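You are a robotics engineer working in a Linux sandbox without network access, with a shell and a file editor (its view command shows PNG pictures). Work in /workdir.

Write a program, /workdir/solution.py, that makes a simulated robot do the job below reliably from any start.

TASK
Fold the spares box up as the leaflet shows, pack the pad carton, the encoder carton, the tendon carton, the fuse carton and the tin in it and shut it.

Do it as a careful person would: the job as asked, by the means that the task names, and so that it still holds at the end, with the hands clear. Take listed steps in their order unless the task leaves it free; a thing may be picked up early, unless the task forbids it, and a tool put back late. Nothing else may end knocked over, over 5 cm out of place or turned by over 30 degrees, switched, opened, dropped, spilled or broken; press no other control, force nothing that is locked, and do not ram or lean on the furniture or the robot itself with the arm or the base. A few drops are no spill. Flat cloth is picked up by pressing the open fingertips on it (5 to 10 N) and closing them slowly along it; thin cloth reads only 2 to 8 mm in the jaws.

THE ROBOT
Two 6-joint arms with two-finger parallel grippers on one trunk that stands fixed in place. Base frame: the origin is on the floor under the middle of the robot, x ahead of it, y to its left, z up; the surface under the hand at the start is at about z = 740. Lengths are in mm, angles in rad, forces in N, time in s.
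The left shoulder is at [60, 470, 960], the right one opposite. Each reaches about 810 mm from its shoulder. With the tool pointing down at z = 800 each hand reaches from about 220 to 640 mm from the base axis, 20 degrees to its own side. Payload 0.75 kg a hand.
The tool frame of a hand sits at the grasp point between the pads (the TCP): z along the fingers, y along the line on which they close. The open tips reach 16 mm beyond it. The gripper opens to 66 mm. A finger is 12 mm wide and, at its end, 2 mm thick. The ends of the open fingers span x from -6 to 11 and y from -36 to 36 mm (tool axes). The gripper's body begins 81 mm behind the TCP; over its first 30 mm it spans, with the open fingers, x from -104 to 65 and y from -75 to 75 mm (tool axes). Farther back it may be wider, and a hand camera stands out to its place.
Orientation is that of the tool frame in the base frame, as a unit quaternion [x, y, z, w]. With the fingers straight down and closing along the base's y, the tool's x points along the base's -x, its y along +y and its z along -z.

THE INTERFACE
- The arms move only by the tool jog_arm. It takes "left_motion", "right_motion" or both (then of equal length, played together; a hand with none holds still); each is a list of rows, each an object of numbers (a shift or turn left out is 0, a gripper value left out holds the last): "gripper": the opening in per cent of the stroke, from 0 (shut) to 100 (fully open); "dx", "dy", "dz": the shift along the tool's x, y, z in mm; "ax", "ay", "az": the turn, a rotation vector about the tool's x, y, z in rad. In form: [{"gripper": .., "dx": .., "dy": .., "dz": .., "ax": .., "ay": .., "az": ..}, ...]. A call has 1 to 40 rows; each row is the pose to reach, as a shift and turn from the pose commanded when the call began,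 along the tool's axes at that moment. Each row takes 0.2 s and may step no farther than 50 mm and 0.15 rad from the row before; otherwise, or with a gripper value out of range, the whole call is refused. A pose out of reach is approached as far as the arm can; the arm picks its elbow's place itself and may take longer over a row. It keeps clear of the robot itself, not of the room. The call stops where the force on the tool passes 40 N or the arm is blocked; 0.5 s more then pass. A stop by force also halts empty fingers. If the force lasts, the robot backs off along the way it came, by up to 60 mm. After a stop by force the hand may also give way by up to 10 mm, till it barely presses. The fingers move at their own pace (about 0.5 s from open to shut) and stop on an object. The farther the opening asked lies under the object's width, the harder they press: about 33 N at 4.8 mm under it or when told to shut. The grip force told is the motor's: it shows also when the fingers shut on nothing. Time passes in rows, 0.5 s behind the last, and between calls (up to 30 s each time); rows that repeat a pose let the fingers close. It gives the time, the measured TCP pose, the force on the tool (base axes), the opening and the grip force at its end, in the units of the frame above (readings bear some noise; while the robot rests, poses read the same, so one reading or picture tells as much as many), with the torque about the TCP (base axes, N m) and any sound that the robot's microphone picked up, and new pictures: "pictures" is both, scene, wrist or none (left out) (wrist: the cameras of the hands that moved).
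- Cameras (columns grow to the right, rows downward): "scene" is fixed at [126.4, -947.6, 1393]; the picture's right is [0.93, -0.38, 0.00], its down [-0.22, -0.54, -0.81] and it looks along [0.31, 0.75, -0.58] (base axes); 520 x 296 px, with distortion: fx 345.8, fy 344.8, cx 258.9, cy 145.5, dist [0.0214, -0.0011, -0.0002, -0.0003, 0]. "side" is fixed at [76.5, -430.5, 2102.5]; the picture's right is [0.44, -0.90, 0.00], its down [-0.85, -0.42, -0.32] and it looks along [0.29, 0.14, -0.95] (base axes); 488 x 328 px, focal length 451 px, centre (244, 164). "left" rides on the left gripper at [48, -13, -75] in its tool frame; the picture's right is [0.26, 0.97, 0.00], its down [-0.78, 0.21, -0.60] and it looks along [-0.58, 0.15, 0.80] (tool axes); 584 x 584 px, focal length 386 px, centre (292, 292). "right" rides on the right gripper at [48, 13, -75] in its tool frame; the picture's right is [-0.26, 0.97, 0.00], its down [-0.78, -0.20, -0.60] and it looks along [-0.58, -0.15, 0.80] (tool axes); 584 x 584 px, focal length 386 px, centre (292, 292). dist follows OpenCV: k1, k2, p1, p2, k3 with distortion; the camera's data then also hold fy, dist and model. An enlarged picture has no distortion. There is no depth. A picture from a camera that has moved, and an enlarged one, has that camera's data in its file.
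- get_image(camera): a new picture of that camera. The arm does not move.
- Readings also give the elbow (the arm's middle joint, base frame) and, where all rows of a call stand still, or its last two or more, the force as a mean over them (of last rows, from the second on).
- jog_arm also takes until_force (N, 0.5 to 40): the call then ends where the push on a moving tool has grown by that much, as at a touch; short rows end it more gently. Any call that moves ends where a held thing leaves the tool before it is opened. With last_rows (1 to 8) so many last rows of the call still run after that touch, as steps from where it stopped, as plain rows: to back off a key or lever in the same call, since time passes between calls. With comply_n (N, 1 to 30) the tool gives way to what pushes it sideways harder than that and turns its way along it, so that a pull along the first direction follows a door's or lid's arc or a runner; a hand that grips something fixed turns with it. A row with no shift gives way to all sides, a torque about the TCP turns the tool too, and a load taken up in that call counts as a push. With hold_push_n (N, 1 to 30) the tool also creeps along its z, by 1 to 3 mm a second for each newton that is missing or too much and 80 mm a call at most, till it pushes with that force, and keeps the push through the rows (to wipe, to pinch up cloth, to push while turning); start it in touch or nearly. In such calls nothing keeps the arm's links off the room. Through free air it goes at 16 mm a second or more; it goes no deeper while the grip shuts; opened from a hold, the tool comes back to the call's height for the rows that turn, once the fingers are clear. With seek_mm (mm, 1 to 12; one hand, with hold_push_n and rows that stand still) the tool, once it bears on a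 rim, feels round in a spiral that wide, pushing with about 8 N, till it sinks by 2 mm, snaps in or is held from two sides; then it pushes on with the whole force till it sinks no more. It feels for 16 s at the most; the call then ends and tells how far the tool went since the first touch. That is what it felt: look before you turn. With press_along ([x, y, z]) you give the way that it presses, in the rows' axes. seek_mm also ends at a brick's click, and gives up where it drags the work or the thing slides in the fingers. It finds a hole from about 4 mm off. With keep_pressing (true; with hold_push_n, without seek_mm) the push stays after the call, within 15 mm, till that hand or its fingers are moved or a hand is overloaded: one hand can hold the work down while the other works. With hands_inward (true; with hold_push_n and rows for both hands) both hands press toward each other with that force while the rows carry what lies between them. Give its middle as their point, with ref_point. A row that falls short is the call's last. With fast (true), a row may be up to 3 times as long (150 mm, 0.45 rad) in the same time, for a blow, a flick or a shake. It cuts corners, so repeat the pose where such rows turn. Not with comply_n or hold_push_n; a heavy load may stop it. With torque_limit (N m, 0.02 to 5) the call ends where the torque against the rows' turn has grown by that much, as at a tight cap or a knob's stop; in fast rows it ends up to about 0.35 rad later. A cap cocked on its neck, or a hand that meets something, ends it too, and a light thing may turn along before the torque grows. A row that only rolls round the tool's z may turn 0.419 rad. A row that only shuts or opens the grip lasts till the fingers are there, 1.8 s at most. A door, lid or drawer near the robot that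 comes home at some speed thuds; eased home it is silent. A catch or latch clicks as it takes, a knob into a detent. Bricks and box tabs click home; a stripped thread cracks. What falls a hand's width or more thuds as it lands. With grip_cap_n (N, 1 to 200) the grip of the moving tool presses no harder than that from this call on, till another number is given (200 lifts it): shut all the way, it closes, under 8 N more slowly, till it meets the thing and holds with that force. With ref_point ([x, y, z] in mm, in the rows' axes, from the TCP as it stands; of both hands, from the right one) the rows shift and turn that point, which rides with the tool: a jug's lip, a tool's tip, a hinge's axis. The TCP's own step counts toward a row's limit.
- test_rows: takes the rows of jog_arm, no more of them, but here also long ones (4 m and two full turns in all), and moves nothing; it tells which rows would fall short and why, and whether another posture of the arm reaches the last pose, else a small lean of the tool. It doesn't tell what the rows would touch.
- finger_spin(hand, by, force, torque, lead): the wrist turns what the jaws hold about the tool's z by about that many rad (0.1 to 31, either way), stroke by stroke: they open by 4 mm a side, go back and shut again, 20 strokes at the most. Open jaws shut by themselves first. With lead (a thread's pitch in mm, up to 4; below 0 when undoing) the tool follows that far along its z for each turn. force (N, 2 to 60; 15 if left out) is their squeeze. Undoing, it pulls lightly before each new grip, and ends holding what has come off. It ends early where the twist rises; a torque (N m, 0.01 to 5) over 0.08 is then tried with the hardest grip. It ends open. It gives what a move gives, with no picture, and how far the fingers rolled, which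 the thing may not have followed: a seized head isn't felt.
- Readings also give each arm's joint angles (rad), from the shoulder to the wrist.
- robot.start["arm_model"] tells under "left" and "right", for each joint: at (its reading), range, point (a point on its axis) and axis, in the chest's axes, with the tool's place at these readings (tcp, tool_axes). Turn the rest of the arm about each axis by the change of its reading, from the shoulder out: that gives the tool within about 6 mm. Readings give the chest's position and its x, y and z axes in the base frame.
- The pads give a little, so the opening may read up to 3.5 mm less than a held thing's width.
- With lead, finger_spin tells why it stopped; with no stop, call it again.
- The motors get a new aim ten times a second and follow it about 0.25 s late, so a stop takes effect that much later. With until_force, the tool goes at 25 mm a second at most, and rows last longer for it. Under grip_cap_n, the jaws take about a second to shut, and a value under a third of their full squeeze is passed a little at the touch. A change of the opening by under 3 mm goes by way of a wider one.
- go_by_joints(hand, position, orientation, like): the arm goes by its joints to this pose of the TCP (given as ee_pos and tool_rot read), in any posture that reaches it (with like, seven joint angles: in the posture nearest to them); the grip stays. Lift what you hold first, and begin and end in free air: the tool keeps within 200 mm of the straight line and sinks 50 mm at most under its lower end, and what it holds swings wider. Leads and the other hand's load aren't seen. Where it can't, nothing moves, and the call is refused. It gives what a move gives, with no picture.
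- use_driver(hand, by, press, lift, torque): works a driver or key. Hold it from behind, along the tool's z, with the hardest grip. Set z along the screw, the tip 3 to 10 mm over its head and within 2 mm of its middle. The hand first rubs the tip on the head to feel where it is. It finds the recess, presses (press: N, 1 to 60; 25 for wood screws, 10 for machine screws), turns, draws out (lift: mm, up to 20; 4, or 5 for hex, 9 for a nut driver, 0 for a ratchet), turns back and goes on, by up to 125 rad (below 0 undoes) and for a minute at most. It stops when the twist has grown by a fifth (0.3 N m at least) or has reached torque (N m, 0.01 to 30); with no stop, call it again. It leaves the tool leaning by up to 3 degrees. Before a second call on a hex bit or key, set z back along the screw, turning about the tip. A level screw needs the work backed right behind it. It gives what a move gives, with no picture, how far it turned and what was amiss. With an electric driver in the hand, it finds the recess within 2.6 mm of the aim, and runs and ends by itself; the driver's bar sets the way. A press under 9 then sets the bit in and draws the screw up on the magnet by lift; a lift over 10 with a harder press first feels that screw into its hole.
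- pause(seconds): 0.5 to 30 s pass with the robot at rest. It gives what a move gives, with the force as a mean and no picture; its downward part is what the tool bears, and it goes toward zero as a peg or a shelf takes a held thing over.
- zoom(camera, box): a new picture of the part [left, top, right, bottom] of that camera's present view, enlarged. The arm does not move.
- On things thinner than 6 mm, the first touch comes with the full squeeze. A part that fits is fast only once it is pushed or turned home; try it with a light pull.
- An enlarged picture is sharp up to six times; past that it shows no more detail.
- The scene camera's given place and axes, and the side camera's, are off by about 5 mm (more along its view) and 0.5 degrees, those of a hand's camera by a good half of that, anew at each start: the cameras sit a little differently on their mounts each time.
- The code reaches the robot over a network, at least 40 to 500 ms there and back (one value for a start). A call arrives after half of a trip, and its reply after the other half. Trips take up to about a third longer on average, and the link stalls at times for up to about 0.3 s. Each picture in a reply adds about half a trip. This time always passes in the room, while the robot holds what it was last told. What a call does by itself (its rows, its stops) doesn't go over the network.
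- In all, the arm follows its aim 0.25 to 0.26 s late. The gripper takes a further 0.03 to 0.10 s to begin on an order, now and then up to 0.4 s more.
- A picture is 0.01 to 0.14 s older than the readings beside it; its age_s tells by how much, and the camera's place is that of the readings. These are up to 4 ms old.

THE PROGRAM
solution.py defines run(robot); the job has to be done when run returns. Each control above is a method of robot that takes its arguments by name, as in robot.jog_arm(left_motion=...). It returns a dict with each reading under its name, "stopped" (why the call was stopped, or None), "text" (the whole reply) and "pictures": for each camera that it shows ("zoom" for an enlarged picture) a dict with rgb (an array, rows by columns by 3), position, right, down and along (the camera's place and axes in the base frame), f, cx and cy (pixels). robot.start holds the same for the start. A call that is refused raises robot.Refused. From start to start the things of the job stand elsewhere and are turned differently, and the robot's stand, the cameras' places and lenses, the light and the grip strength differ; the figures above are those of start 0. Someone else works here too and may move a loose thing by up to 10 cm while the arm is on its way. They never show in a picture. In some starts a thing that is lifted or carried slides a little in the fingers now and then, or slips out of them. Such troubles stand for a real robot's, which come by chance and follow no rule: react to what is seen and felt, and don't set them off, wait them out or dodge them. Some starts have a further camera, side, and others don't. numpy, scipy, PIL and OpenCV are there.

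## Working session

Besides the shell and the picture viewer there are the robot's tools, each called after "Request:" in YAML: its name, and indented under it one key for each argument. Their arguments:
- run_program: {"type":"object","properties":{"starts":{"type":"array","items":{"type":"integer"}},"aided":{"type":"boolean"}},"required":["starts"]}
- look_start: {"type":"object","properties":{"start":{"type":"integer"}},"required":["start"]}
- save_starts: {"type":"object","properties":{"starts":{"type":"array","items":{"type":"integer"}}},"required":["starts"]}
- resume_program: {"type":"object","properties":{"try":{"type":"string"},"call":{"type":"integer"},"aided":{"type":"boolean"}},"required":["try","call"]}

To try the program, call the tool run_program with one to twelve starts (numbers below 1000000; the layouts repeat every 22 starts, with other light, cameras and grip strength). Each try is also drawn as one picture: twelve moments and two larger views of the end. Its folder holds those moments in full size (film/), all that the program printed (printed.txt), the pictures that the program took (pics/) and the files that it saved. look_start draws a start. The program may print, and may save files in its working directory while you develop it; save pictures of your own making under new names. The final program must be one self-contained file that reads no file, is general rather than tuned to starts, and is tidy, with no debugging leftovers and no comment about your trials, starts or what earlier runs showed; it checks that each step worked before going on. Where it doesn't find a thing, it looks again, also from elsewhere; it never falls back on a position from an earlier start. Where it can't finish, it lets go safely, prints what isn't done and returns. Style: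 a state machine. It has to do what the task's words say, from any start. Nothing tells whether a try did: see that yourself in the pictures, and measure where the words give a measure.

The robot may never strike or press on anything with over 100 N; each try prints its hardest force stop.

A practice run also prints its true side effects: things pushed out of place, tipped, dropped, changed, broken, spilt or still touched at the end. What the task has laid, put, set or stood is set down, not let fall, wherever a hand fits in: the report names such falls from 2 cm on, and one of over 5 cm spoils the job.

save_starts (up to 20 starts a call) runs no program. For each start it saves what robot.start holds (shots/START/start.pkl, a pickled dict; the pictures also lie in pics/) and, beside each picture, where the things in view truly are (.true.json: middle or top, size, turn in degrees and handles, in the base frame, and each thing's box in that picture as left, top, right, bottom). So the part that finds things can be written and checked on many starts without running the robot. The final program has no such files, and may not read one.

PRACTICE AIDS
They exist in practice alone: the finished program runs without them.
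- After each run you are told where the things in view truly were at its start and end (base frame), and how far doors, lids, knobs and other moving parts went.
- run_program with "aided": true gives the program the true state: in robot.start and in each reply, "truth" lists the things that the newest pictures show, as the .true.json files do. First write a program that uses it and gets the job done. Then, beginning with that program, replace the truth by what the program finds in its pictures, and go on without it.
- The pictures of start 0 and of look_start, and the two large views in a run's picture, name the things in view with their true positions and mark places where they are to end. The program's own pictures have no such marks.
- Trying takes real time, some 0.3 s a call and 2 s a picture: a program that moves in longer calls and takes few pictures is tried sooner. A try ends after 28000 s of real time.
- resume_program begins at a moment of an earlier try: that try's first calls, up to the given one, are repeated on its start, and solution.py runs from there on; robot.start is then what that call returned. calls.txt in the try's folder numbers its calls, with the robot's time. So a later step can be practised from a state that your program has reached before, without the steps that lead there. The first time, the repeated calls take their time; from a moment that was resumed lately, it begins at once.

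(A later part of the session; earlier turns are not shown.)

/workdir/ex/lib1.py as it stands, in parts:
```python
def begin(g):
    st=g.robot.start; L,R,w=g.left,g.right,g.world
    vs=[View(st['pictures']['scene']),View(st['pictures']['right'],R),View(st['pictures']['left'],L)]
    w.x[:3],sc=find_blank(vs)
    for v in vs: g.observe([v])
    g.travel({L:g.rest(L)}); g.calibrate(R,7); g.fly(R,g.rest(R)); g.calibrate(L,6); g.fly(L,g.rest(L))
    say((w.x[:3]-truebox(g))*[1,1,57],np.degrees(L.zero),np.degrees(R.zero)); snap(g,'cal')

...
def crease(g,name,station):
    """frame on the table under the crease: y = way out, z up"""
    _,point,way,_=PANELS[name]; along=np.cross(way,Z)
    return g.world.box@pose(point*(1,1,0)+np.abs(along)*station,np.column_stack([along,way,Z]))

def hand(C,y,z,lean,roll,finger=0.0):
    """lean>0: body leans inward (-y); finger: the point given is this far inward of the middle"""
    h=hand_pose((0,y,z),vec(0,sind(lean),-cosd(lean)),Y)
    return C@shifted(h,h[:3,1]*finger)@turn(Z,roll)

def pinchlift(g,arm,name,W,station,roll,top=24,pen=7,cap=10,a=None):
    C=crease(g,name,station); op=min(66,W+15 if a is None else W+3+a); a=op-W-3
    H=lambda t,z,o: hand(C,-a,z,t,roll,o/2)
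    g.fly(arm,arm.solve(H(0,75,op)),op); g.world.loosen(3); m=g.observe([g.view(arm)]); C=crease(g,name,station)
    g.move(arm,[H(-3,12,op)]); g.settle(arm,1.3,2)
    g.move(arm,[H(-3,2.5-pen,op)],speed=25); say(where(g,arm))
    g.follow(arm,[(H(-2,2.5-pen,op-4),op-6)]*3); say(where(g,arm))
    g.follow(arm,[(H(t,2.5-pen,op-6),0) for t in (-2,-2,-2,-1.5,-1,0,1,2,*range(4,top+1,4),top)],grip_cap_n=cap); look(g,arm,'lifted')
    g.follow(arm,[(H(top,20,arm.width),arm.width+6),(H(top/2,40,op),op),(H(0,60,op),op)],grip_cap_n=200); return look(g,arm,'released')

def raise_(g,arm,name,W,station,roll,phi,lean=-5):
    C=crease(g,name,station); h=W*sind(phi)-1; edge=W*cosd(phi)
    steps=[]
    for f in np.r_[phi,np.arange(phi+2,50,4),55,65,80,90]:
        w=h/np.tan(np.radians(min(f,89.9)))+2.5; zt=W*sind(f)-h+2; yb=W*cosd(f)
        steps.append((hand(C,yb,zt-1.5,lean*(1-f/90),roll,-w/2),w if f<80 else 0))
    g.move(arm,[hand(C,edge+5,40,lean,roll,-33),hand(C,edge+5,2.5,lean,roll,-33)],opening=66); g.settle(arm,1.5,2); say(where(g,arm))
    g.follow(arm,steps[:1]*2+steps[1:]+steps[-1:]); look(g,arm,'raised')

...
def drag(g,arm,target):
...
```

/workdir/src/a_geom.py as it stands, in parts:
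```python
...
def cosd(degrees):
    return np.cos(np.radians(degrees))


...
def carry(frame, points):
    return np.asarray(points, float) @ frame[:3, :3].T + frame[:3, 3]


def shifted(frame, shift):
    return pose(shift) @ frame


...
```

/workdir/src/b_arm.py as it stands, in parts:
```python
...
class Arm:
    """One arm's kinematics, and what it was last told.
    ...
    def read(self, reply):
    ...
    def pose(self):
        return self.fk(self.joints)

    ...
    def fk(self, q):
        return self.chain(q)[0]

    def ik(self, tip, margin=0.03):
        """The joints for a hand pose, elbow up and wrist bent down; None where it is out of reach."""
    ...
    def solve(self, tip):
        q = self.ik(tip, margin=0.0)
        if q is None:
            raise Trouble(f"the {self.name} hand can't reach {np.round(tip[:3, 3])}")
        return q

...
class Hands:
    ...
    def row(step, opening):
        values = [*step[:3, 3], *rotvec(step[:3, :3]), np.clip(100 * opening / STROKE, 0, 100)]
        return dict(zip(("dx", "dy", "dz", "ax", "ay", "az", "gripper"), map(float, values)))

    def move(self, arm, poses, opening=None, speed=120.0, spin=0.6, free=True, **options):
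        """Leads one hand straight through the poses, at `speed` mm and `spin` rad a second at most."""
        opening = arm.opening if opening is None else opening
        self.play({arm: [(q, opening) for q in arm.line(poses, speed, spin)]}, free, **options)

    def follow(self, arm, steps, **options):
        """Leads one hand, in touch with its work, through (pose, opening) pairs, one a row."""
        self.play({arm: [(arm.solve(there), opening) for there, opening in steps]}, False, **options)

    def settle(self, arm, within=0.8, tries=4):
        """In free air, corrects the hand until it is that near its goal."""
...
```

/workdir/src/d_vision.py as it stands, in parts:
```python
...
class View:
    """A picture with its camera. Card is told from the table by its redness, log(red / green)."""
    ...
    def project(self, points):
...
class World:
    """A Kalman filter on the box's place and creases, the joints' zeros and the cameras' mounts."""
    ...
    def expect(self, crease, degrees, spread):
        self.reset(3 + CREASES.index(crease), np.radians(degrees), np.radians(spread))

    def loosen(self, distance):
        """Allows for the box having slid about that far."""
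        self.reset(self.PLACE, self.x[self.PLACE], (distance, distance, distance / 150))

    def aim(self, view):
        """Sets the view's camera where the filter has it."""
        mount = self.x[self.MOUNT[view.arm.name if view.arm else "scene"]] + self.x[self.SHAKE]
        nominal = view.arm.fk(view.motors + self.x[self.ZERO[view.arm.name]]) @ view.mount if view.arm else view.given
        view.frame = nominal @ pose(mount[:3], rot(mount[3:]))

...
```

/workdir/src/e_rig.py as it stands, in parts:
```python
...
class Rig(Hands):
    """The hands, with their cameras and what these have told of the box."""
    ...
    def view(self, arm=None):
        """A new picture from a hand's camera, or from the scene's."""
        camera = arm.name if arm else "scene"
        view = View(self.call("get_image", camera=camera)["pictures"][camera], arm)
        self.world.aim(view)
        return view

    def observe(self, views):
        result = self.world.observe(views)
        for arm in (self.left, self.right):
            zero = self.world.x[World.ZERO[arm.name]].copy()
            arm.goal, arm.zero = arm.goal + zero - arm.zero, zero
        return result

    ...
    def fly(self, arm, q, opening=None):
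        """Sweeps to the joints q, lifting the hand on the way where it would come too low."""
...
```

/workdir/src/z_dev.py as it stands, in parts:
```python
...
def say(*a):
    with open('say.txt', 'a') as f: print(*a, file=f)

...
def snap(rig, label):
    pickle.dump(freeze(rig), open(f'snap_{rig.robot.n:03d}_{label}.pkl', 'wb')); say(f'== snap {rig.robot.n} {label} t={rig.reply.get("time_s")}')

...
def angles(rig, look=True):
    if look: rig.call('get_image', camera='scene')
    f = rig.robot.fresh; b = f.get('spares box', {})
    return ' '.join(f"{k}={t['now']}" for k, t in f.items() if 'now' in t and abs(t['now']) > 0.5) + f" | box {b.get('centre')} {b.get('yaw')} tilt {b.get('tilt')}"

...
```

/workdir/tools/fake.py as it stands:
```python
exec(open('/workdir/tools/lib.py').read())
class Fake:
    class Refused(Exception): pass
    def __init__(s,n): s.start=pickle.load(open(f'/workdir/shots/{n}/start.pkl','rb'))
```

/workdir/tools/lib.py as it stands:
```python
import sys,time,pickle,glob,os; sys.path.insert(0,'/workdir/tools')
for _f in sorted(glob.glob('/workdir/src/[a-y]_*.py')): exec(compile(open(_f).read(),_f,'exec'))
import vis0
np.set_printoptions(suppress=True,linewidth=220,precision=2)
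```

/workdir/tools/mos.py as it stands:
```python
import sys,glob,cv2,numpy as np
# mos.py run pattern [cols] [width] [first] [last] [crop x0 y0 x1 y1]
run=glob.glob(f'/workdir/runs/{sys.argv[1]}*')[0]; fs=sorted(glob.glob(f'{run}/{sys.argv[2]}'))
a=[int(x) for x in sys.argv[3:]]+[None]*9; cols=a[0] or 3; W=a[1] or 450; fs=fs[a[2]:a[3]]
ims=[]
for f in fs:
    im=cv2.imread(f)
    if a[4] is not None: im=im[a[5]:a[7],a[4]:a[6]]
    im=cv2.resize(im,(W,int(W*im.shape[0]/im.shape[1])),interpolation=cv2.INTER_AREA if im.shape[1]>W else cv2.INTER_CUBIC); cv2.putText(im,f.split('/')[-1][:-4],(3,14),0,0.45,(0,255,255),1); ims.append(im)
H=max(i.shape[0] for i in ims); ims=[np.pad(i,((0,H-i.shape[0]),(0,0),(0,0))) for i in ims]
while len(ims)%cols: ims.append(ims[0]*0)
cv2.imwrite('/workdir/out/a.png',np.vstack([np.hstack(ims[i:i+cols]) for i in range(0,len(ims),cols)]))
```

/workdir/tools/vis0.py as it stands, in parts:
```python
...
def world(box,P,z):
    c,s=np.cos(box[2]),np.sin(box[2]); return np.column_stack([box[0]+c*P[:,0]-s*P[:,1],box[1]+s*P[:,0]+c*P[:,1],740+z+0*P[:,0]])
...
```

Request:
resume_program:
  try: "018_start14"
  call: 31
  aided: true

```text
start 14: the program ran to its end; ended at 109 s after 32 calls; force stops 0; side effects: none; picture: runs/019_start14/film.png
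truly, at the start (base frame, mm): spares box middle [352.0, -164.0, 741.0], turned -176.0 degrees; pad carton middle [352.0, 107.0, 749.0], turned 105.0 degrees; spares box inside top [352.0, -166.0, 743.0], turned -176.0 degrees; encoder carton middle [333.0, 206.0, 750.0], turned 29.0 degrees; tendon carton middle [562.0, 183.0, 749.0], turned -138.0 degrees; fuse carton middle [433.0, 133.0, 749.0], turned 119.0 degrees; tin middle [636.0, 120.0, 749.0], turned 178.0 degrees; spares box right side middle [245.0, -172.0, 741.0], turned to -0.0 degrees (shut 90.0, open 0.0); spares box front wall middle [343.0, -52.0, 741.0], turned to -0.0 degrees (shut 90.0, open 0.0); spares box right front ear middle [237.0, -60.0, 741.0], turned to -0.0 degrees (shut 90.0, open 0.0); spares box wall top middle [341.0, -23.0, 741.0], turned to -0.0 degrees (shut 90.0, open 0.0); spares box back wall middle [361.0, -276.0, 741.0], turned to -0.0 degrees (shut 90.0, open 0.0); spares box left side middle [459.0, -155.0, 741.0], turned to -0.0 degrees (shut 90.0, open 0.0); spares box inner wall middle [339.0, 5.0, 741.0], turned to -0.0 degrees (shut 90.0, open 0.0); spares box right back ear middle [254.0, -284.0, 741.0], turned to 0.0 degrees (shut 90.0, open 0.0); spares box left front ear middle [450.0, -43.0, 741.0], turned to -0.0 degrees (shut 90.0, open 0.0)
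truly, at the end (base frame, mm): spares box middle [409.0, -133.0, 741.0], turned 178.0 degrees; pad carton middle [352.0, 107.0, 749.0], turned 105.0 degrees; spares box inside top [409.0, -135.0, 743.0], turned 178.0 degrees; encoder carton middle [333.0, 206.0, 750.0], turned 29.0 degrees; tendon carton middle [562.0, 183.0, 749.0], turned -138.0 degrees; fuse carton middle [433.0, 133.0, 749.0], turned 119.0 degrees; tin middle [636.0, 120.0, 749.0], turned 178.0 degrees; spares box right side middle [302.0, -131.0, 742.0], turned to 2.1 degrees (shut 90.0, open 0.0); spares box right front ear middle [305.0, -18.0, 742.0], turned to 0.0 degrees (shut 90.0, open 0.0); spares box right back ear middle [299.0, -242.0, 743.0], turned to 0.2 degrees (shut 90.0, open 0.0); spares box front wall middle [412.0, -21.0, 742.0], turned to 0.0 degrees (shut 90.0, open 0.0); spares box back wall middle [406.0, -246.0, 742.0], turned to 0.0 degrees (shut 90.0, open 0.0); spares box wall top middle [413.0, 8.0, 742.0], turned to 0.0 degrees (shut 90.0, open 0.0); spares box inner wall middle [413.0, 36.0, 742.0], turned to 0.0 degrees (shut 90.0, open 0.0); spares box left side middle [516.0, -136.0, 742.0], turned to 0.1 degrees (shut 90.0, open 0.0); spares box left front ear middle [519.0, -24.0, 742.0], turned to 0.0 degrees (shut 90.0, open 0.0)
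truly, parts that move: spares box right side turns from 90 (shut) to 0 (open) degrees: -0 at the start, -0 to 2.3 on the way, 2.1 at the end; spares box front wall turns from 90 (shut) to 0 (open) degrees: -0 at the start, -0 to 0.1 on the way, 0 at the end; spares box right front ear turns from 90 (shut) to 0 (open) degrees: -0 at the start, -0 to -0 on the way, 0 at the end; spares box wall top turns from 90 (shut) to 0 (open) degrees: -0 at the start, -0 to -0 on the way, 0 at the end; spares box back wall turns from 90 (shut) to 0 (open) degrees: -0 at the start, -0 to 0.1 on the way, 0 at the end; spares box left side turns from 90 (shut) to 0 (open) degrees: -0 at the start, -0 to 0.1 on the way, 0.1 at the end; spares box inner wall turns from 90 (shut) to 0 (open) degrees: -0 at the start, -0 to -0 on the way, 0 at the end; spares box right back ear turns from 90 (shut) to 0 (open) degrees: 0 at the start, 0 to 0.2 on the way, 0.2 at the end
```

```bash
cd /workdir && cat runs/019*/say.txt; python3 tools/mos.py 019 'pics/*.png' 7 220 -7
```

```text
drag [ 0.7 -4.  -0. ] 35 r at [46.6 28.2  2.9] aim [46.9 24.1 -1.5] rot [ 0.3 -0.1  0.5] w=65.7 F=[-11.1, -8.7, 12.7]
drag [ 0.6 -3.  -0. ] 36 r at [46.5 27.2  3. ] aim [47.3 20.  -1.5] rot [ 0.7 -0.6  0.2] w=65.8 F=[8.4, 11.3, 0.4]
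dragged 37 r at [-0.1  2.9 72.4] aim [ 1.3  0.8 73. ] rot [ 0.2 -0.1  0.2] w=65.8 F=[1.5, 0.4, -6.7] 
       | box [394.0, -134.0, 741.0] 180.0 tilt 0
[ 399.2 -132.3    0. ]
== snap 38 dragged t=None
44 r at [-101.6    0.4    1.1] aim [-102.5    0.    -6.2] rot [ 0.  -0.2 -0. ] w=65.8 F=[-6.0, -9.5, 26.4]
45 r at [-99.3   5.5   1.1] aim [-100.5    0.    -5.6] rot [ 0.7 -0.6 -0.2] w=59.5 F=[-11.0, -11.3, 20.9]
lifted 46 r at [-92.7   4.7  11.9] aim [-96.9  -0.    7.7] rot [ 0.7 -0.4  0.1] w=41.9 F=[-4.0, -3.3, 4.5] 
      right side=2.2 | box [395.0, -131.0, 742.0] 179.0 tilt 0
released 48 r at [-103.2   -0.2   59.9] aim [-102.5    0.    60. ] rot [-0.1  0.2  0. ] w=65.9 F=[6.5, 9.7, -5.2] 
      right side=2.3 | box [401.0, -132.0, 741.0] 179.0 tilt 0
[ 405.4 -130.9   -0. ] 2.6063128240101285
== snap 49 lift t=None
52 r at [-105.4   -3.7    3.6] aim [-104.6   -0.     5.4] rot [-0.2  0.3 -0. ] w=65.9 F=[1.6, 2.3, 2.5]
raised 53 r at [-78.2  -0.4  49.1] aim [-80.1   0.   50.3] rot [-0.2 -0.2 -0.2] w=0.0 F=[-6.2, -8.3, 2.2] 
      right side=2.1 | box [409.0, -133.0, 741.0] 178.0 tilt 0
== snap 54 raised t=None
deep 56 r at [-82.2  -2.9  11.9] aim [-81.4  -0.   14.3] rot [-0.1  0.1 -0.3] w=0.0 F=[0.9, -0.4, 3.2] 
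      right side=2.1 | box [409.0, -133.0, 741.0] 178.0 tilt 0
over 58 r at [-73.7  -0.8  12.7] aim [-75.8   0.   13.2] rot [ 0.  -0.4 -0. ] w=0.0 F=[-9.0, -8.4, 3.7] 
      right side=2.1 | box [409.0, -133.0, 741.0] 178.0 tilt 0
free 62 r at [-80.1  -0.8  82.8] aim [-81.4   0.   84.2] rot [ 0.1 -0.2  0.1] w=30.1 F=[1.4, 1.3, -8.1] 
      right side=2.1 | box [409.0, -133.0, 741.0] 178.0 tilt 0
== snap 63 end t=None
```

View /workdir/out/a.png

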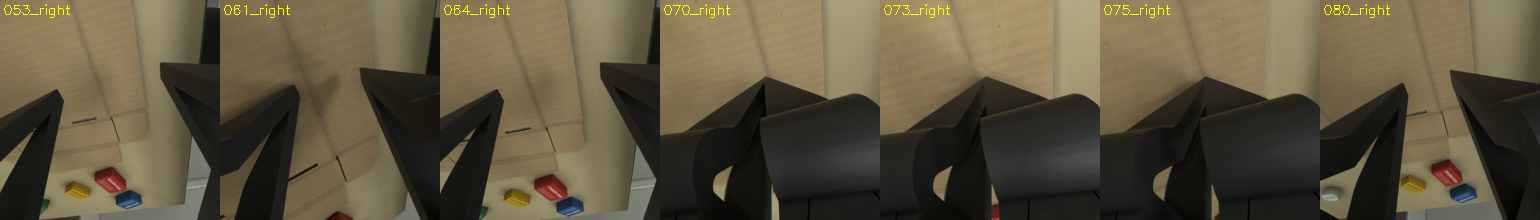

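```bash
cd /workdir && cat tools/tips.py | head -40; cat > tools/tipchk.py <<'E'
exec(open('/workdir/tools/lib.py').read())
ims=[]
for run,s in (('008_start4',4),('008_start19',19),('018_start14',14)):
    sn=pickle.load(open(sorted(glob.glob(f'runs/{run}/snap_03*'))[0],'rb')); w=World(); w.__dict__.update(sn['world'])
    st=pickle.load(open(f'shots/{s}/start.pkl','rb')); log=pickle.load(open(f'runs/{run}/log.pkl','rb')); row=[]
    for h in('left','right'):
        A=Arm(st,h)
        for n,name,kw,r,S,x in log:
            if h+'_ee_pos' in r: A.read(r)
            if name=='get_image' and kw['camera']==h: v=View(r['pictures'][h],A); wd=A.width; break
        w.x[w.SHAKE]=0; w.aim(v); H=A.fk(v.motors+w.x[w.ZERO[h]]); print(s,h,w.x[w.MOUNT[h]][:3],wd)
        for sy in(-1,1):
            P=carry(H,[(5,sy*wd/2,0),(-5,sy*wd/2,0),(5,sy*(wd/2+2),0)]); px=v.project(P); c=px[0].astype(int)
            im=cv2.resize(np.clip(v.rgb[c[1]-25:c[1]+45,c[0]-35:c[0]+35]*1.5,0,255).astype(np.uint8),None,fx=5,fy=5,interpolation=cv2.INTER_CUBIC)[...,::-1].copy()
            for p in px: cv2.circle(im,tuple(((p-c+(35,25))*5).astype(int)),3,(0,0,255),-1)
            row.append(im)
    ims.append(np.hstack(row))
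cv2.imwrite('out/a.png',np.vstack(ims))
E
python3 tools/tipchk.py
```

```text
import sys; sys.path.insert(0,'/workdir/tools')
from vis0 import *
np.set_printoptions(suppress=True,linewidth=220,precision=2)
ims=[]
for run,mt in (('006_start11',[-4.15,-2.37,5.0,0.15,-0.05,0.03]),('006_start4',[-2.38,-1.06,4.78,0.06,0.01,0.05])):
    L=pickle.load(open(f'runs/{run}/log.pkl','rb')); r=L[3][2]; p=r['pictures']['right']; T=Rot.from_quat(r['right_tool_rot']).as_matrix(); ee=np.array(r['right_ee_pos'])
    print(T.T@(p['position']-ee),T.T@p['right'],T.T@p['down'],T.T@p['along'],p['f'],r['right_grip_width'])
    q=moved(p,np.r_[T@mt[:3],T@np.radians(mt[3:])])
    row=[]
    for sy in (-1,1):
        P=np.array([[x,sy*y,16] for x in(-6,6) for y in (33,35)]); uv=proj(q,ee+P@T.T); c=uv.mean(0).astype(int)
        im=cv2.resize(p['rgb'][c[1]-50:c[1]+50,c[0]-50:c[0]+50],None,fx=6,fy=6,interpolation=cv2.INTER_CUBIC); im=((im/255.)**0.5*255).astype(np.uint8)
        for a in uv: cv2.circle(im,tuple(((a-c+50)*6).astype(int)),3,(255,0,0),-1)
        row.append(im)
    ims.append(np.hstack(row))
cv2.imwrite('out/a.png',np.vstack(ims)[...,::-1])
4 left [-0.68  1.8  -1.39] 65.8
4 right [-0.45 -1.02  5.43] 65.9
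19 left [ 2.01 -2.63  3.42] 66.2
19 right [-1.03 -2.22  0.73] 66.2
14 left [ 2.23 -0.49 -1.11] 66.3
14 right [-0.32 -0.15  7.63] 65.9
```

View /workdir/out/a.png

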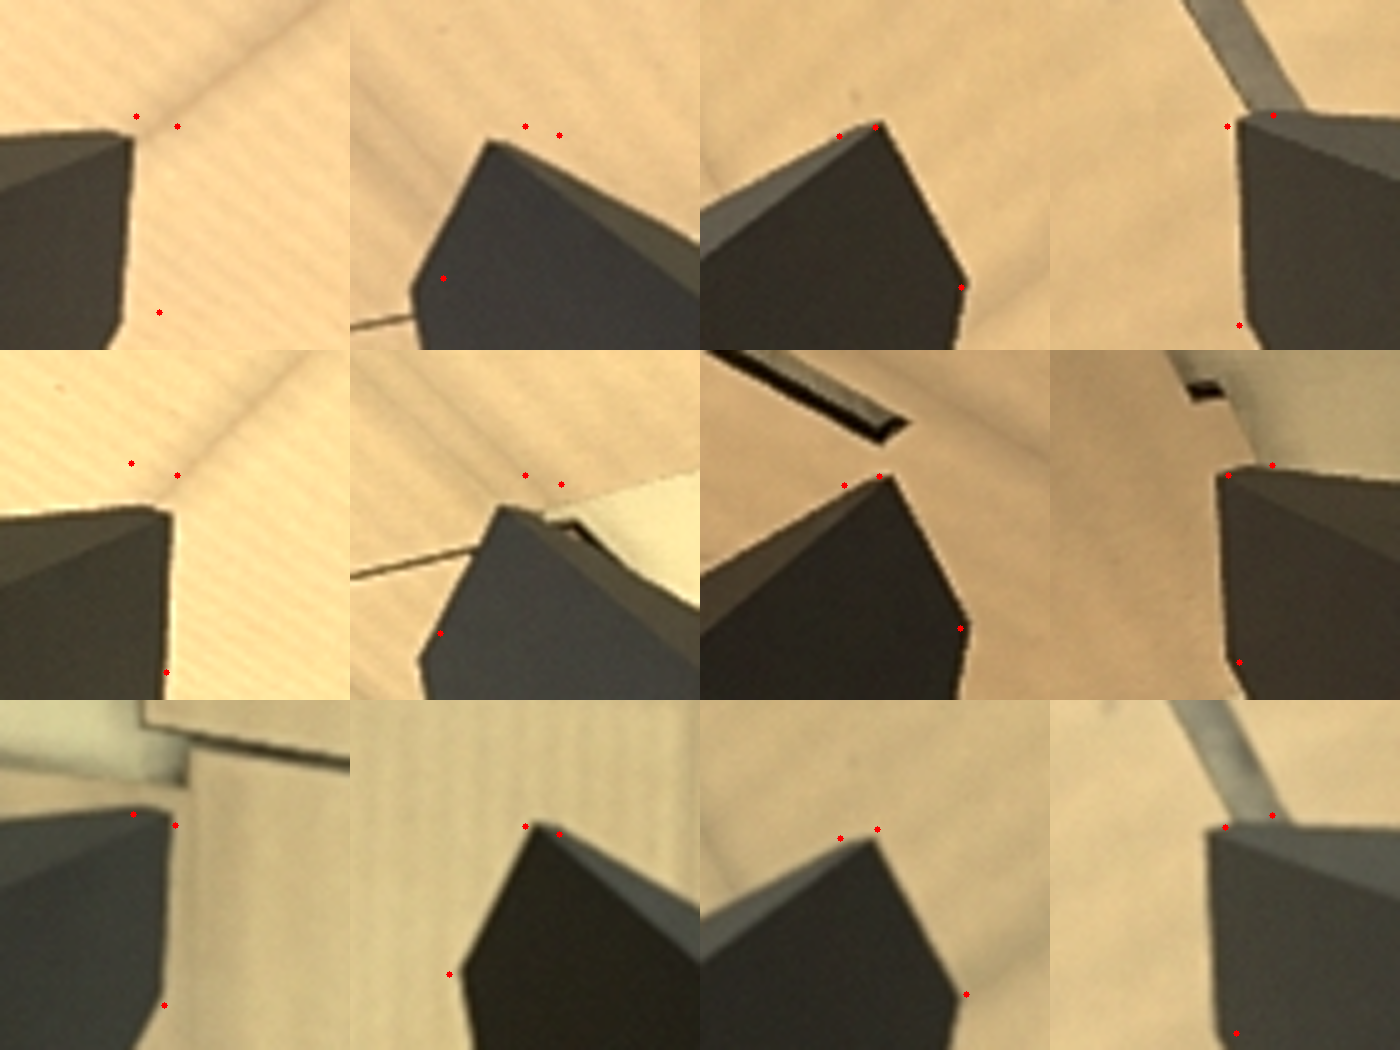

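```bash
cd /workdir && python3 - <<'E'
s=open('ex/lib1.py').read()
a=s.index('def pinchlift'); b=s.index('def raise_')
new='''def pinchlift(g,arm,name,W,station,roll,top=24,pen=7,cap=10,a=12,close=10,t0=-3,slow=1,phi=0):
    C=crease(g,name,station); W=W*cosd(phi); op=min(66,W+3+a); a=op-W-3
    H=lambda t,z,o: hand(C,-a,z,t,roll,o/2)
    g.fly(arm,arm.solve(H(0,75,op)),op); g.world.loosen(3); m=g.observe([g.view(arm)]); C=crease(g,name,station)
    g.move(arm,[H(t0,12,op)]); g.settle(arm,1.3,2)
    g.move(arm,[H(t0,2.5-pen,op)],speed=25); s=f'z={arm.pose[2,3]-740:.1f} y={(np.linalg.inv(C)@arm.pose)[1,3]-op/2+a:.1f}'
    g.follow(arm,[(H(t0,2.5-pen,op-4),op-close)]*3); s+=f' w={arm.width-op:.1f}'
    g.follow(arm,[(H(t0,2.5-pen,op-6),0)]*2,grip_cap_n=cap); s+=f' {arm.width-op:.1f}'
    g.follow(arm,[(H(t,2.5-pen,op-8),0) for t in np.interp(np.arange(0,10.01,1/slow),range(11),(t0,-2,-1,0,2,5,9,14,19,top,top))]); s+=f' {arm.width-op:.1f}'
    g.follow(arm,[(H(top,4,arm.width),arm.width+4),(H(top,20,arm.width),op),(H(top/2,50,op),op),(H(0,70,op),op)],grip_cap_n=200)
    v=g.view(arm); g.world.loosen(6); g.world.expect(name,8,6); g.observe([v]); say(name,s,'est %.1f'%g.world.angles[name],angles(g,False)); return g.world.angles[name]

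'''
open('ex/lib1.py','w').write(s[:a]+new+s[b:])
E
cat > ex/p7.py <<'E'
def experiment(g):
    L,R,w=g.left,g.right,g.world
    begin(g); drag(g,R,(405,-135,0)); snap(g,"dragged")
    k=int(abs(g.robot.start['right_ee_pos'][0]))%3
    for i,(n,W,st,roll,a) in enumerate(((('side',-1),51.1,0,0,12),(('side',1),51.1,0,np.pi,12),('inner',49.1,0,0,10),(('wing',-1),43.8,-235,0,12),(('wing',1),43.8,-235,np.pi,12),('flap',43,0,np.pi,12))):
        var=[dict(close=10,cap=10),dict(close=10,cap=14,pen=9),dict(close=10,cap=8,slow=2)][(i+k)%3]; say(var)
        phi=0
        for t in range(2):
            try: phi=pinchlift(g,R,n,W,st,roll,a=a,phi=phi,**var)
            except Trouble as e: say(e); g.move(R,[shifted(R.pose,Z*70)],opening=66,grip_cap_n=200); break
            if phi>9: break
        snap(g,'lift')
E
./b ex/p7.py;  python3 - <<'E'
exec(open('/workdir/tools/fake.py').read()); exec(open('/workdir/ex/lib1.py').read())
g=Rig(Fake(14)); g.world.x[:3]=(405,-135,0.0)
for n,roll in ((('side',-1),0),(('side',1),np.pi),('inner',0),('flap',np.pi),(('wing',1),np.pi),(('wing',-1),0)):
    print(n,roll,[g.right.ik(hand(crease(g,n,-235 if n[0]=='wing' else 0),20,0,t,roll)) for t in(-3,24)])
E
```

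```text
877 lines
('side', -1) 0 [array([ 0.97,  0.57,  1.85, -0.07,  0.69, -0.55]), array([ 0.8 ,  0.76,  1.54,  0.32,  1.16, -0.95])]
('side', 1) 3.141592653589793 [array([ 0.64,  1.04,  0.89,  0.03,  1.25, -0.95]), array([ 0.76,  0.81,  1.43, -0.48,  0.64, -0.46])]
inner 0 [None, array([0.87, 0.95, 1.14, 0.39, 0.76, 0.62])]
flap 3.141592653589793 [array([ 0.01,  0.44,  2.11,  0.09,  0.59, -0.07]), array([ 0.28,  0.52,  2.05, -0.59,  0.78,  0.75])]
('wing', 1) 3.141592653589793 [array([ 0.22,  0.7 ,  1.59,  0.01,  0.91, -1.36]), array([ 0.28,  0.53,  2.03, -0.58,  0.21, -0.74])]
('wing', -1) 0 [array([ 0.41,  0.28,  2.45, -0.06,  0.36, -1.1 ]), array([ 0.3 ,  0.5 ,  2.09,  0.15,  0.95, -1.38])]
```

Request:
run_program:
  starts: [14,19,1]
  aided: true

```text
start 14: the program ran to its end; ended at 169 s after 106 calls; force stops 2, the hardest at 49 N; side effects: none; picture: runs/020_start14/film.png
truly, at the start (base frame, mm): spares box middle [352.0, -164.0, 741.0], turned -176.0 degrees; pad carton middle [352.0, 107.0, 749.0], turned 105.0 degrees; spares box inside top [352.0, -166.0, 743.0], turned -176.0 degrees; encoder carton middle [333.0, 206.0, 750.0], turned 29.0 degrees; tendon carton middle [562.0, 183.0, 749.0], turned -138.0 degrees; fuse carton middle [433.0, 133.0, 749.0], turned 119.0 degrees; tin middle [636.0, 120.0, 749.0], turned 178.0 degrees; spares box right side middle [245.0, -172.0, 741.0], turned to -0.0 degrees (shut 90.0, open 0.0); spares box front wall middle [343.0, -52.0, 741.0], turned to -0.0 degrees (shut 90.0, open 0.0); spares box right front ear middle [237.0, -60.0, 741.0], turned to -0.0 degrees (shut 90.0, open 0.0); spares box wall top middle [341.0, -23.0, 741.0], turned to -0.0 degrees (shut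 90.0, open 0.0); spares box back wall middle [361.0, -276.0, 741.0], turned to -0.0 degrees (shut 90.0, open 0.0); spares box left side middle [459.0, -155.0, 741.0], turned to -0.0 degrees (shut 90.0, open 0.0); spares box inner wall middle [339.0, 5.0, 741.0], turned to -0.0 degrees (shut 90.0, open 0.0); spares box right back ear middle [254.0, -284.0, 741.0], turned to 0.0 degrees (shut 90.0, open 0.0); spares box left front ear middle [450.0, -43.0, 741.0], turned to -0.0 degrees (shut 90.0, open 0.0)
truly, at the end (base frame, mm): spares box middle [351.0, -127.0, 742.0], turned -174.0 degrees; pad carton middle [352.0, 107.0, 749.0], turned 105.0 degrees; spares box inside top [351.0, -129.0, 743.0], turned -174.0 degrees; encoder carton middle [333.0, 206.0, 750.0], turned 29.0 degrees; tendon carton middle [562.0, 183.0, 749.0], turned -138.0 degrees; fuse carton middle [433.0, 133.0, 749.0], turned 119.0 degrees; tin middle [636.0, 120.0, 749.0], turned 178.0 degrees; spares box lid flap middle [386.0, -446.0, 748.0], turned to 16.6 degrees (shut 90.0, open 0.0); spares box left lid wing middle [472.0, -338.0, 742.0], turned to 0.3 degrees (shut 90.0, open 0.0); spares box lid middle [375.0, -345.0, 741.0], turned to 0.0 degrees (shut 90.0, open 0.0); spares box right lid wing middle [279.0, -359.0, 742.0], turned to 0.8 degrees (shut 90.0, open 0.0); tennis ball middle [449.0, -665.0, 777.0], turned -67.0 degrees; spares box back wall middle [363.0, -239.0, 742.0], turned to -0.0 degrees (shut 90.0, open 0.0); spares box left back ear middle [470.0, -226.0, 742.0], turned to 0.3 degrees (shut 90.0, open 0.0); small white tray middle [449.0, -665.0, 751.0], turned -67.0 degrees; spares box right back ear middle [257.0, -250.0, 742.0], turned to 0.2 degrees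 (shut 90.0, open 0.0)
truly, parts that move: spares box right side turns from 90 (shut) to 0 (open) degrees: -0 at the start, -0 to 0.2 on the way, 0.2 at the end; spares box front wall turns from 90 (shut) to 0 (open) degrees: -0 at the start, -0 to 0.1 on the way, 0 at the end; spares box right front ear turns from 90 (shut) to 0 (open) degrees: -0 at the start, -0 to 0.1 on the way, 0.1 at the end; spares box wall top turns from 90 (shut) to 0 (open) degrees: -0 at the start, -0 to -0 on the way, 0 at the end; spares box back wall turns from 90 (shut) to 0 (open) degrees: -0 at the start, -0.1 to -0 on the way, -0 at the end; spares box left side turns from 90 (shut) to 0 (open) degrees: -0 at the start, -0 to 1.2 on the way, 0 at the end; spares box inner wall turns from 90 (shut) to 0 (open) degrees: -0 at the start, -0 to -0 on the way, 0 at the end; spares box right back ear turns from 90 (shut) to 0 (open) degrees: 0 at the start, 0 to 0.3 on the way, 0.2 at the end

start 19: the program ran to its end; ended at 196 s after 110 calls; force stops 2, the hardest at 46 N; side effects: none; picture: runs/020_start19/film.png
truly, at the start (base frame, mm): spares box middle [444.0, -112.0, 741.0], turned -169.0 degrees; pad carton middle [274.0, 191.0, 749.0], turned -86.0 degrees; spares box inside top [444.0, -114.0, 743.0], turned -169.0 degrees; encoder carton middle [431.0, 142.0, 750.0], turned -111.0 degrees; tendon carton middle [523.0, 132.0, 749.0], turned -149.0 degrees; fuse carton middle [433.0, 221.0, 749.0], turned 100.0 degrees; tin middle [617.0, 96.0, 749.0], turned 91.0 degrees; spares box right side middle [339.0, -132.0, 741.0], turned to -0.0 degrees (shut 90.0, open 0.0); spares box right front ear middle [318.0, -21.0, 741.0], turned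 to -0.0 degrees (shut 90.0, open 0.0); spares box inner wall middle [413.0, 55.0, 741.0], turned to -0.0 degrees (shut 90.0, open 0.0); spares box front wall middle [423.0, -2.0, 741.0], turned to -0.0 degrees (shut 90.0, open 0.0); spares box wall top middle [418.0, 27.0, 741.0], turned to -0.0 degrees (shut 90.0, open 0.0); spares box right back ear middle [360.0, -242.0, 741.0], turned to 0.0 degrees (shut 90.0, open 0.0); spares box back wall middle [465.0, -223.0, 741.0], turned to -0.0 degrees (shut 90.0, open 0.0); spares box left front ear middle [528.0, 18.0, 741.0], turned to -0.0 degrees (shut 90.0, open 0.0); spares box left side middle [549.0, -92.0, 741.0], turned to -0.0 degrees (shut 90.0, open 0.0)
truly, at the end (base frame, mm): spares box middle [411.0, -74.0, 742.0], turned -176.0 degrees; pad carton middle [274.0, 191.0, 749.0], turned -86.0 degrees; spares box inside top [411.0, -76.0, 743.0], turned -176.0 degrees; encoder carton middle [429.0, 154.0, 750.0], turned -104.0 degrees; tendon carton middle [523.0, 132.0, 749.0], turned -149.0 degrees; fuse carton middle [433.0, 221.0, 749.0], turned 100.0 degrees; tin middle [617.0, 96.0, 749.0], turned 91.0 degrees; spares box lid flap middle [433.0, -395.0, 746.0], turned to 11.0 degrees (shut 90.0, open 0.0); spares box lid middle [426.0, -293.0, 741.0], turned to 0.0 degrees (shut 90.0, open 0.0); spares box right lid wing middle [330.0, -303.0, 742.0], turned to 0.4 degrees (shut 90.0, open 0.0); spares box left lid wing middle [523.0, -289.0, 742.0], turned to 0.8 degrees (shut 90.0, open 0.0); spares box back wall middle [419.0, -186.0, 742.0], turned to -0.0 degrees (shut 90.0, open 0.0); spares box right back ear middle [312.0, -193.0, 742.0], turned to 0.3 degrees (shut 90.0, open 0.0);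 spares box left back ear middle [525.0, -178.0, 742.0], turned to 0.3 degrees (shut 90.0, open 0.0); tennis ball middle [470.0, -656.0, 777.0], turned -57.0 degrees; small white tray middle [470.0, -656.0, 751.0], turned -57.0 degrees
truly, parts that move: spares box right side turns from 90 (shut) to 0 (open) degrees: -0 at the start, -0 to 0.4 on the way, 0.4 at the end; spares box right front ear turns from 90 (shut) to 0 (open) degrees: -0 at the start, -0 to 0.3 on the way, 0.3 at the end; spares box inner wall turns from 90 (shut) to 0 (open) degrees: -0 at the start, -0 to -0 on the way, -0 at the end; spares box front wall turns from 90 (shut) to 0 (open) degrees: -0 at the start, -0 to 0.1 on the way, 0.1 at the end; spares box wall top turns from 90 (shut) to 0 (open) degrees: -0 at the start, -0 to -0 on the way, -0 at the end; spares box right back ear turns from 90 (shut) to 0 (open) degrees: 0 at the start, 0 to 0.5 on the way, 0.3 at the end; spares box back wall turns from 90 (shut) to 0 (open) degrees: -0 at the start, -0.3 to -0 on the way, -0 at the end; spares box left front ear turns from 90 (shut) to 0 (open) degrees: -0 at the start, -0 to -0 on the way, -0 at the end

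start 1: the program ran to its end; ended at 180 s after 116 calls; force stops 2, the hardest at 51 N; side effects: none; picture: runs/020_start1/film.png
truly, at the start (base frame, mm): spares box middle [414.0, -131.0, 741.0], turned 167.0 degrees; pad carton middle [397.0, 126.0, 749.0], turned -133.0 degrees; spares box inside top [414.0, -132.0, 743.0], turned 167.0 degrees; encoder carton middle [493.0, 282.0, 750.0], turned -4.0 degrees; tendon carton middle [570.0, 101.0, 749.0], turned 128.0 degrees; fuse carton middle [304.0, 121.0, 749.0], turned -138.0 degrees; tin middle [586.0, 221.0, 749.0], turned 96.0 degrees; spares box right side middle [310.0, -106.0, 741.0], turned to -0.0 degrees (shut 90.0, open 0.0); spares box right front ear middle [336.0, 4.0, 741.0], turned to -0.0 degrees (shut 90.0, open 0.0); spares box inner wall middle [454.0, 34.0, 741.0], turned to -0.0 degrees (shut 90.0, open 0.0); spares box wall top middle [447.0, 7.0, 741.0], turned to -0.0 degrees (shut 90.0, open 0.0); spares box front wall middle [440.0, -22.0, 741.0], turned to -0.0 degrees (shut 90.0, open 0.0); spares box right back ear middle [284.0, -215.0, 741.0], turned to 0.0 degrees (shut 90.0, open 0.0); spares box back wall middle [388.0, -240.0, 741.0], turned to -0.0 degrees (shut 90.0, open 0.0); spares box left front ear middle [544.0, -46.0, 741.0], turned to -0.0 degrees (shut 90.0, open 0.0); spares box left side middle [518.0, -156.0, 741.0], turned to -0.0 degrees (shut 90.0, open 0.0)
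truly, at the end (base frame, mm): spares box middle [397.0, -116.0, 742.0], turned 165.0 degrees; pad carton middle [397.0, 126.0, 749.0], turned -133.0 degrees; spares box inside top [396.0, -118.0, 743.0], turned 165.0 degrees; encoder carton middle [493.0, 282.0, 750.0], turned -4.0 degrees; tendon carton middle [570.0, 101.0, 749.0], turned 128.0 degrees; fuse carton middle [304.0, 121.0, 749.0], turned -138.0 degrees; tin middle [586.0, 221.0, 749.0], turned 96.0 degrees; spares box lid flap middle [314.0, -427.0, 742.0], turned to 0.3 degrees (shut 90.0, open 0.0); spares box left lid wing middle [433.0, -356.0, 742.0], turned to 0.0 degrees (shut 90.0, open 0.0); spares box lid middle [340.0, -328.0, 741.0], turned to 0.0 degrees (shut 90.0, open 0.0); tennis ball middle [343.0, -583.0, 777.0], turned -48.0 degrees; small white tray middle [343.0, -583.0, 751.0], turned -48.0 degrees; spares box right lid wing middle [246.0, -306.0, 742.0], turned to 0.1 degrees (shut 90.0, open 0.0); spares box back wall middle [368.0, -224.0, 742.0], turned to -0.0 degrees (shut 90.0, open 0.0); spares box left back ear middle [471.0, -252.0, 742.0], turned to 0.5 degrees (shut 90.0, open 0.0); spares box right back ear middle [265.0, -196.0, 746.0], turned to 0.0 degrees (shut 90.0, open 0.0)
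truly, parts that move: spares box right side turns from 90 (shut) to 0 (open) degrees: -0 at the start, -0 to 32.4 on the way, 10.7 at the end; spares box right front ear turns from 90 (shut) to 0 (open) degrees: -0 at the start, -0 to -0 on the way, 0 at the end; spares box inner wall turns from 90 (shut) to 0 (open) degrees: -0 at the start, -0 to -0 on the way, 0 at the end; spares box wall top turns from 90 (shut) to 0 (open) degrees: -0 at the start, -0 to -0 on the way, 0 at the end; spares box front wall turns from 90 (shut) to 0 (open) degrees: -0 at the start, -0 to 0.2 on the way, 0 at the end; spares box right back ear turns from 90 (shut) to 0 (open) degrees: 0 at the start, 0 to 0.1 on the way, 0 at the end; spares box back wall turns from 90 (shut) to 0 (open) degrees: -0 at the start, -0.1 to -0 on the way, -0 at the end; spares box left front ear turns from 90 (shut) to 0 (open) degrees: -0 at the start, -0 to 0.4 on the way, 0.4 at the end
```

```bash
cd /workdir && cat runs/020*/say.txt | cut -c1-210
```

```text
[-4.6 -2.3 -0.6] [-0.6 -0.1 -0.1  3.1  1.1  4. ] [ 0.1  0.1  0.1 -1.6  1.8 -0.4]
== snap 31 cal t=70.1
drag [-0.9 -3.7 -0. ] 35 r at [-2.1  3.1  3.3] aim [-2.1 -0.7 -1.5] rot [ 0.6 -0.1 -0.3] w=65.8 F=[8.9, 7.9, -1.5]
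dragged 36 r at [ 1.4  1.7 72.5] aim [ 2.1  1.5 73.3] rot [-0.2  0.1  0. ] w=65.9 F=[1.8, 1.1, -7.2] 
       | box [413.0, -133.0, 741.0] 167.0 tilt 0
[ 416.  -131.3   -0.1]
== snap 37 dragged t=None
{'close': 10, 'cap': 8, 'slow': 2}
('side', -1) z=2.0 y=0.4 w=-8.7 -11.6 -26.9 est 5.9 right side=6.7 | box [424.0, -133.0, 741.0] 165.0 tilt 0
('side', -1) z=2.1 y=-1.3 w=-9.0 -13.8 -17.9 est 10.2 right side=10.6 | box [435.0, -134.0, 741.0] 163.0 tilt 0
== snap 59 lift t=None
{'close': 10, 'cap': 10}
('side', 1) z=1.0 y=-0.3 w=-9.0 -22.6 -66.0 est 8.0 left back ear=0.6 | box [387.0, -124.0, 741.0] 166.0 tilt 0
('side', 1) z=1.0 y=-0.1 w=-9.5 -24.5 -65.5 est 8.0 left back ear=0.6 | box [390.0, -123.0, 741.0] 167.0 tilt 0
== snap 80 lift t=None
{'close': 10, 'cap': 14, 'pen': 9}
the right hand can't reach [477.  24. 815.]
== snap 81 lift t=135.5
{'close': 10, 'cap': 8, 'slow': 2}
  STOP 87 stopped in row 4 (right hand): the force on the tool passed its limit at 51 N (the readings are from after the stop); the commanded pose is now the measured one
stopped in row 4 (right hand): the force on the tool passed its limit at 51 N (the readings are from after the stop); the commanded pose is now the measured one
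== snap 89 lift t=146.3
{'close': 10, 'cap': 10}
('wing', 1) z=0.4 y=-0.5 w=-9.2 -23.5 -58.8 est 8.0  | box [394.0, -120.0, 742.0] 166.0 tilt 0
('wing', 1) z=0.5 y=1.7 w=-9.8 -24.2 -58.4 est 8.0  | box [397.0, -116.0, 742.0] 165.0 tilt 0
== snap 108 lift t=None
{'close': 10, 'cap': 14, 'pen': 9}
  STOP 114 stopped in row 4 (right hand): the force on the tool passed its limit at 43 N (the readings are from after the stop); the commanded pose is now the measured one
stopped in row 4 (right hand): the force on the tool passed its limit at 43 N (the readings are from after the stop); the commanded pose is now the measured one
== snap 116 lift t=180.0
== snap 116 end t=180.0
[4.6 2.4 0.5] [-1.7  0.   0.5  3.6 -0.6 -1.6] [-0.7 -0.2 -0.2  2.5 -0.6  0. ]
== snap 31 cal t=68.8
drag [ 0.2 -4.4 -0. ] 35 r at [52.  28.6  3.3] aim [51.9 24.1 -1.5] rot [ 0.4 -0.1  0.1] w=65.4 F=[-10.0, -9.4, 10.6]
drag [ 0.6 -2.2 -0. ] 36 r at [51.4 26.3  3.3] aim [51.7 19.7 -1.5] rot [ 0.8 -0.5 -0.1] w=66.1 F=[8.4, 11.1, 0.2]
dragged 37 r at [ 0.1  2.9 72.7] aim [ 1.3  1.5 73.3] rot [0.2 0.1 0.2] w=66.2 F=[1.8, 1.3, -7.8] 
       | box [398.0, -134.0, 741.0] 179.0 tilt 0
[ 403.3 -131.9   -0. ]
== snap 38 dragged t=None
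{'close': 10, 'cap': 14, 'pen': 9}
  STOP 44 stopped in row 2 (right hand): the force on the tool passed its limit at 40 N (the readings are from after the stop); the commanded pose is now the measured one
stopped in row 2 (right hand): the force on the tool passed its limit at 40 N (the readings are from after the stop); the commanded pose is now the measured one
== snap 46 lift t=87.9
{'close': 10, 'cap': 8, 'slow': 2}
('side', 1) z=2.8 y=-0.1 w=-9.8 -18.7 -66.0 est 8.0  | box [371.0, -136.0, 741.0] -177.0 tilt 0
('side', 1) z=2.8 y=0.6 w=-10.2 -21.8 -65.6 est 8.0  | box [344.0, -136.0, 742.0] -175.0 tilt 0
== snap 67 lift t=None
{'close': 10, 'cap': 10}
the right hand can't reach [405.  36. 815.]
== snap 68 lift t=118.8
{'close': 10, 'cap': 14, 'pen': 9}
  STOP 74 stopped in row 4 (right hand): the force on the tool passed its limit at 49 N (the readings are from after the stop); the commanded pose is now the measured one
stopped in row 4 (right hand): the force on the tool passed its limit at 49 N (the readings are from after the stop); the commanded pose is now the measured one
== snap 76 lift t=129.2
{'close': 10, 'cap': 8, 'slow': 2}
the right hand can't reach [ 464. -364.  744.]
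== snap 86 lift t=143.9
{'close': 10, 'cap': 10}
flap z=3.3 y=-0.1 w=-7.8 -8.1 -11.6 est 7.8 lid flap=9.9 | box [350.0, -130.0, 742.0] -174.0 tilt 0
flap z=3.2 y=0.6 w=-7.7 -7.6 -11.3 est 7.9 lid flap=16.6 right lid wing=0.8 | box [351.0, -127.0, 742.0] -174.0 tilt 0
== snap 106 lift t=None
== snap 106 end t=None
[-0.3 -1.3 -0.4] [ 0.  -0.2  0.3  0.2 -0.1 -2.3] [-0.1 -0.1  0.  -0.   0.4 -0. ]
== snap 31 cal t=78.3
drag [-6.8 -1.8 -0. ] 35 r at [-32.2 -12.5   4.3] aim [-39.2 -13.1  -1.5] rot [ 0.5 -1.1  0. ] w=65.6 F=[10.7, 9.2, -0.9]
drag [ 1.   2.1 -0. ] 36 r at [-40.6 -14.9   4. ] aim [-46.2 -13.6  -1.5] rot [ 0.1 -0.6 -0.1] w=65.6 F=[12.4, 10.1, -0.8]
dragged 37 r at [ 2.4 -1.3 73.1] aim [ 2.5  1.7 74. ] rot [-0.3  0.1 -0. ] w=65.9 F=[-0.8, -0.3, -7.5] 
       | box [414.0, -123.0, 741.0] -168.0 tilt 0
[ 412.8 -132.1    0. ]
== snap 38 dragged t=None
{'close': 10, 'cap': 8, 'slow': 2}
('side', -1) z=1.9 y=0.6 w=-9.3 -10.0 -39.2 est 2.5  | box [429.0, -116.0, 741.0] -168.0 tilt 0
  STOP 55 stopped in row 3 (right hand): the force on the tool passed its limit at 40 N (the readings are from after the stop); the commanded pose is now the measured one
stopped in row 3 (right hand): the force on the tool passed its limit at 40 N (the readings are from after the stop); the commanded pose is now the measured one
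== snap 57 lift t=117.4
{'close': 10, 'cap': 10}
the right hand can't reach [529. -96. 815.]
== snap 58 lift t=118.8
{'close': 10, 'cap': 14, 'pen': 9}
the right hand can't reach [394.  45. 815.]
== snap 59 lift t=120.1
{'close': 10, 'cap': 8, 'slow': 2}
  STOP 65 stopped in row 2 (right hand): the force on the tool passed its limit at 46 N (the readings are from after the stop); the commanded pose is now the measured one
stopped in row 2 (right hand): the force on the tool passed its limit at 46 N (the readings are from after the stop); the commanded pose is now the measured one
== snap 67 lift t=130.8
{'close': 10, 'cap': 10}
('wing', 1) z=1.9 y=0.5 w=-8.7 -16.8 -58.8 est -4.1  | box [417.0, -111.0, 742.0] -174.0 tilt 0
('wing', 1) z=1.9 y=1.0 w=-7.7 -17.7 -43.1 est -3.8  | box [409.0, -106.0, 742.0] -178.0 tilt 0
== snap 89 lift t=None
{'close': 10, 'cap': 14, 'pen': 9}
flap z=1.8 y=-0.5 w=-5.5 -5.5 -58.0 est 0.6 lid flap=1.1 left lid wing=0.8 | box [409.0, -86.0, 742.0] -177.0 tilt 0
flap z=1.8 y=0.7 w=-6.9 -6.9 -15.5 est 10.3 lid flap=11.0 left lid wing=0.8 | box [411.0, -74.0, 742.0] -176.0 tilt 0
== snap 110 lift t=None
== snap 110 end t=None
```

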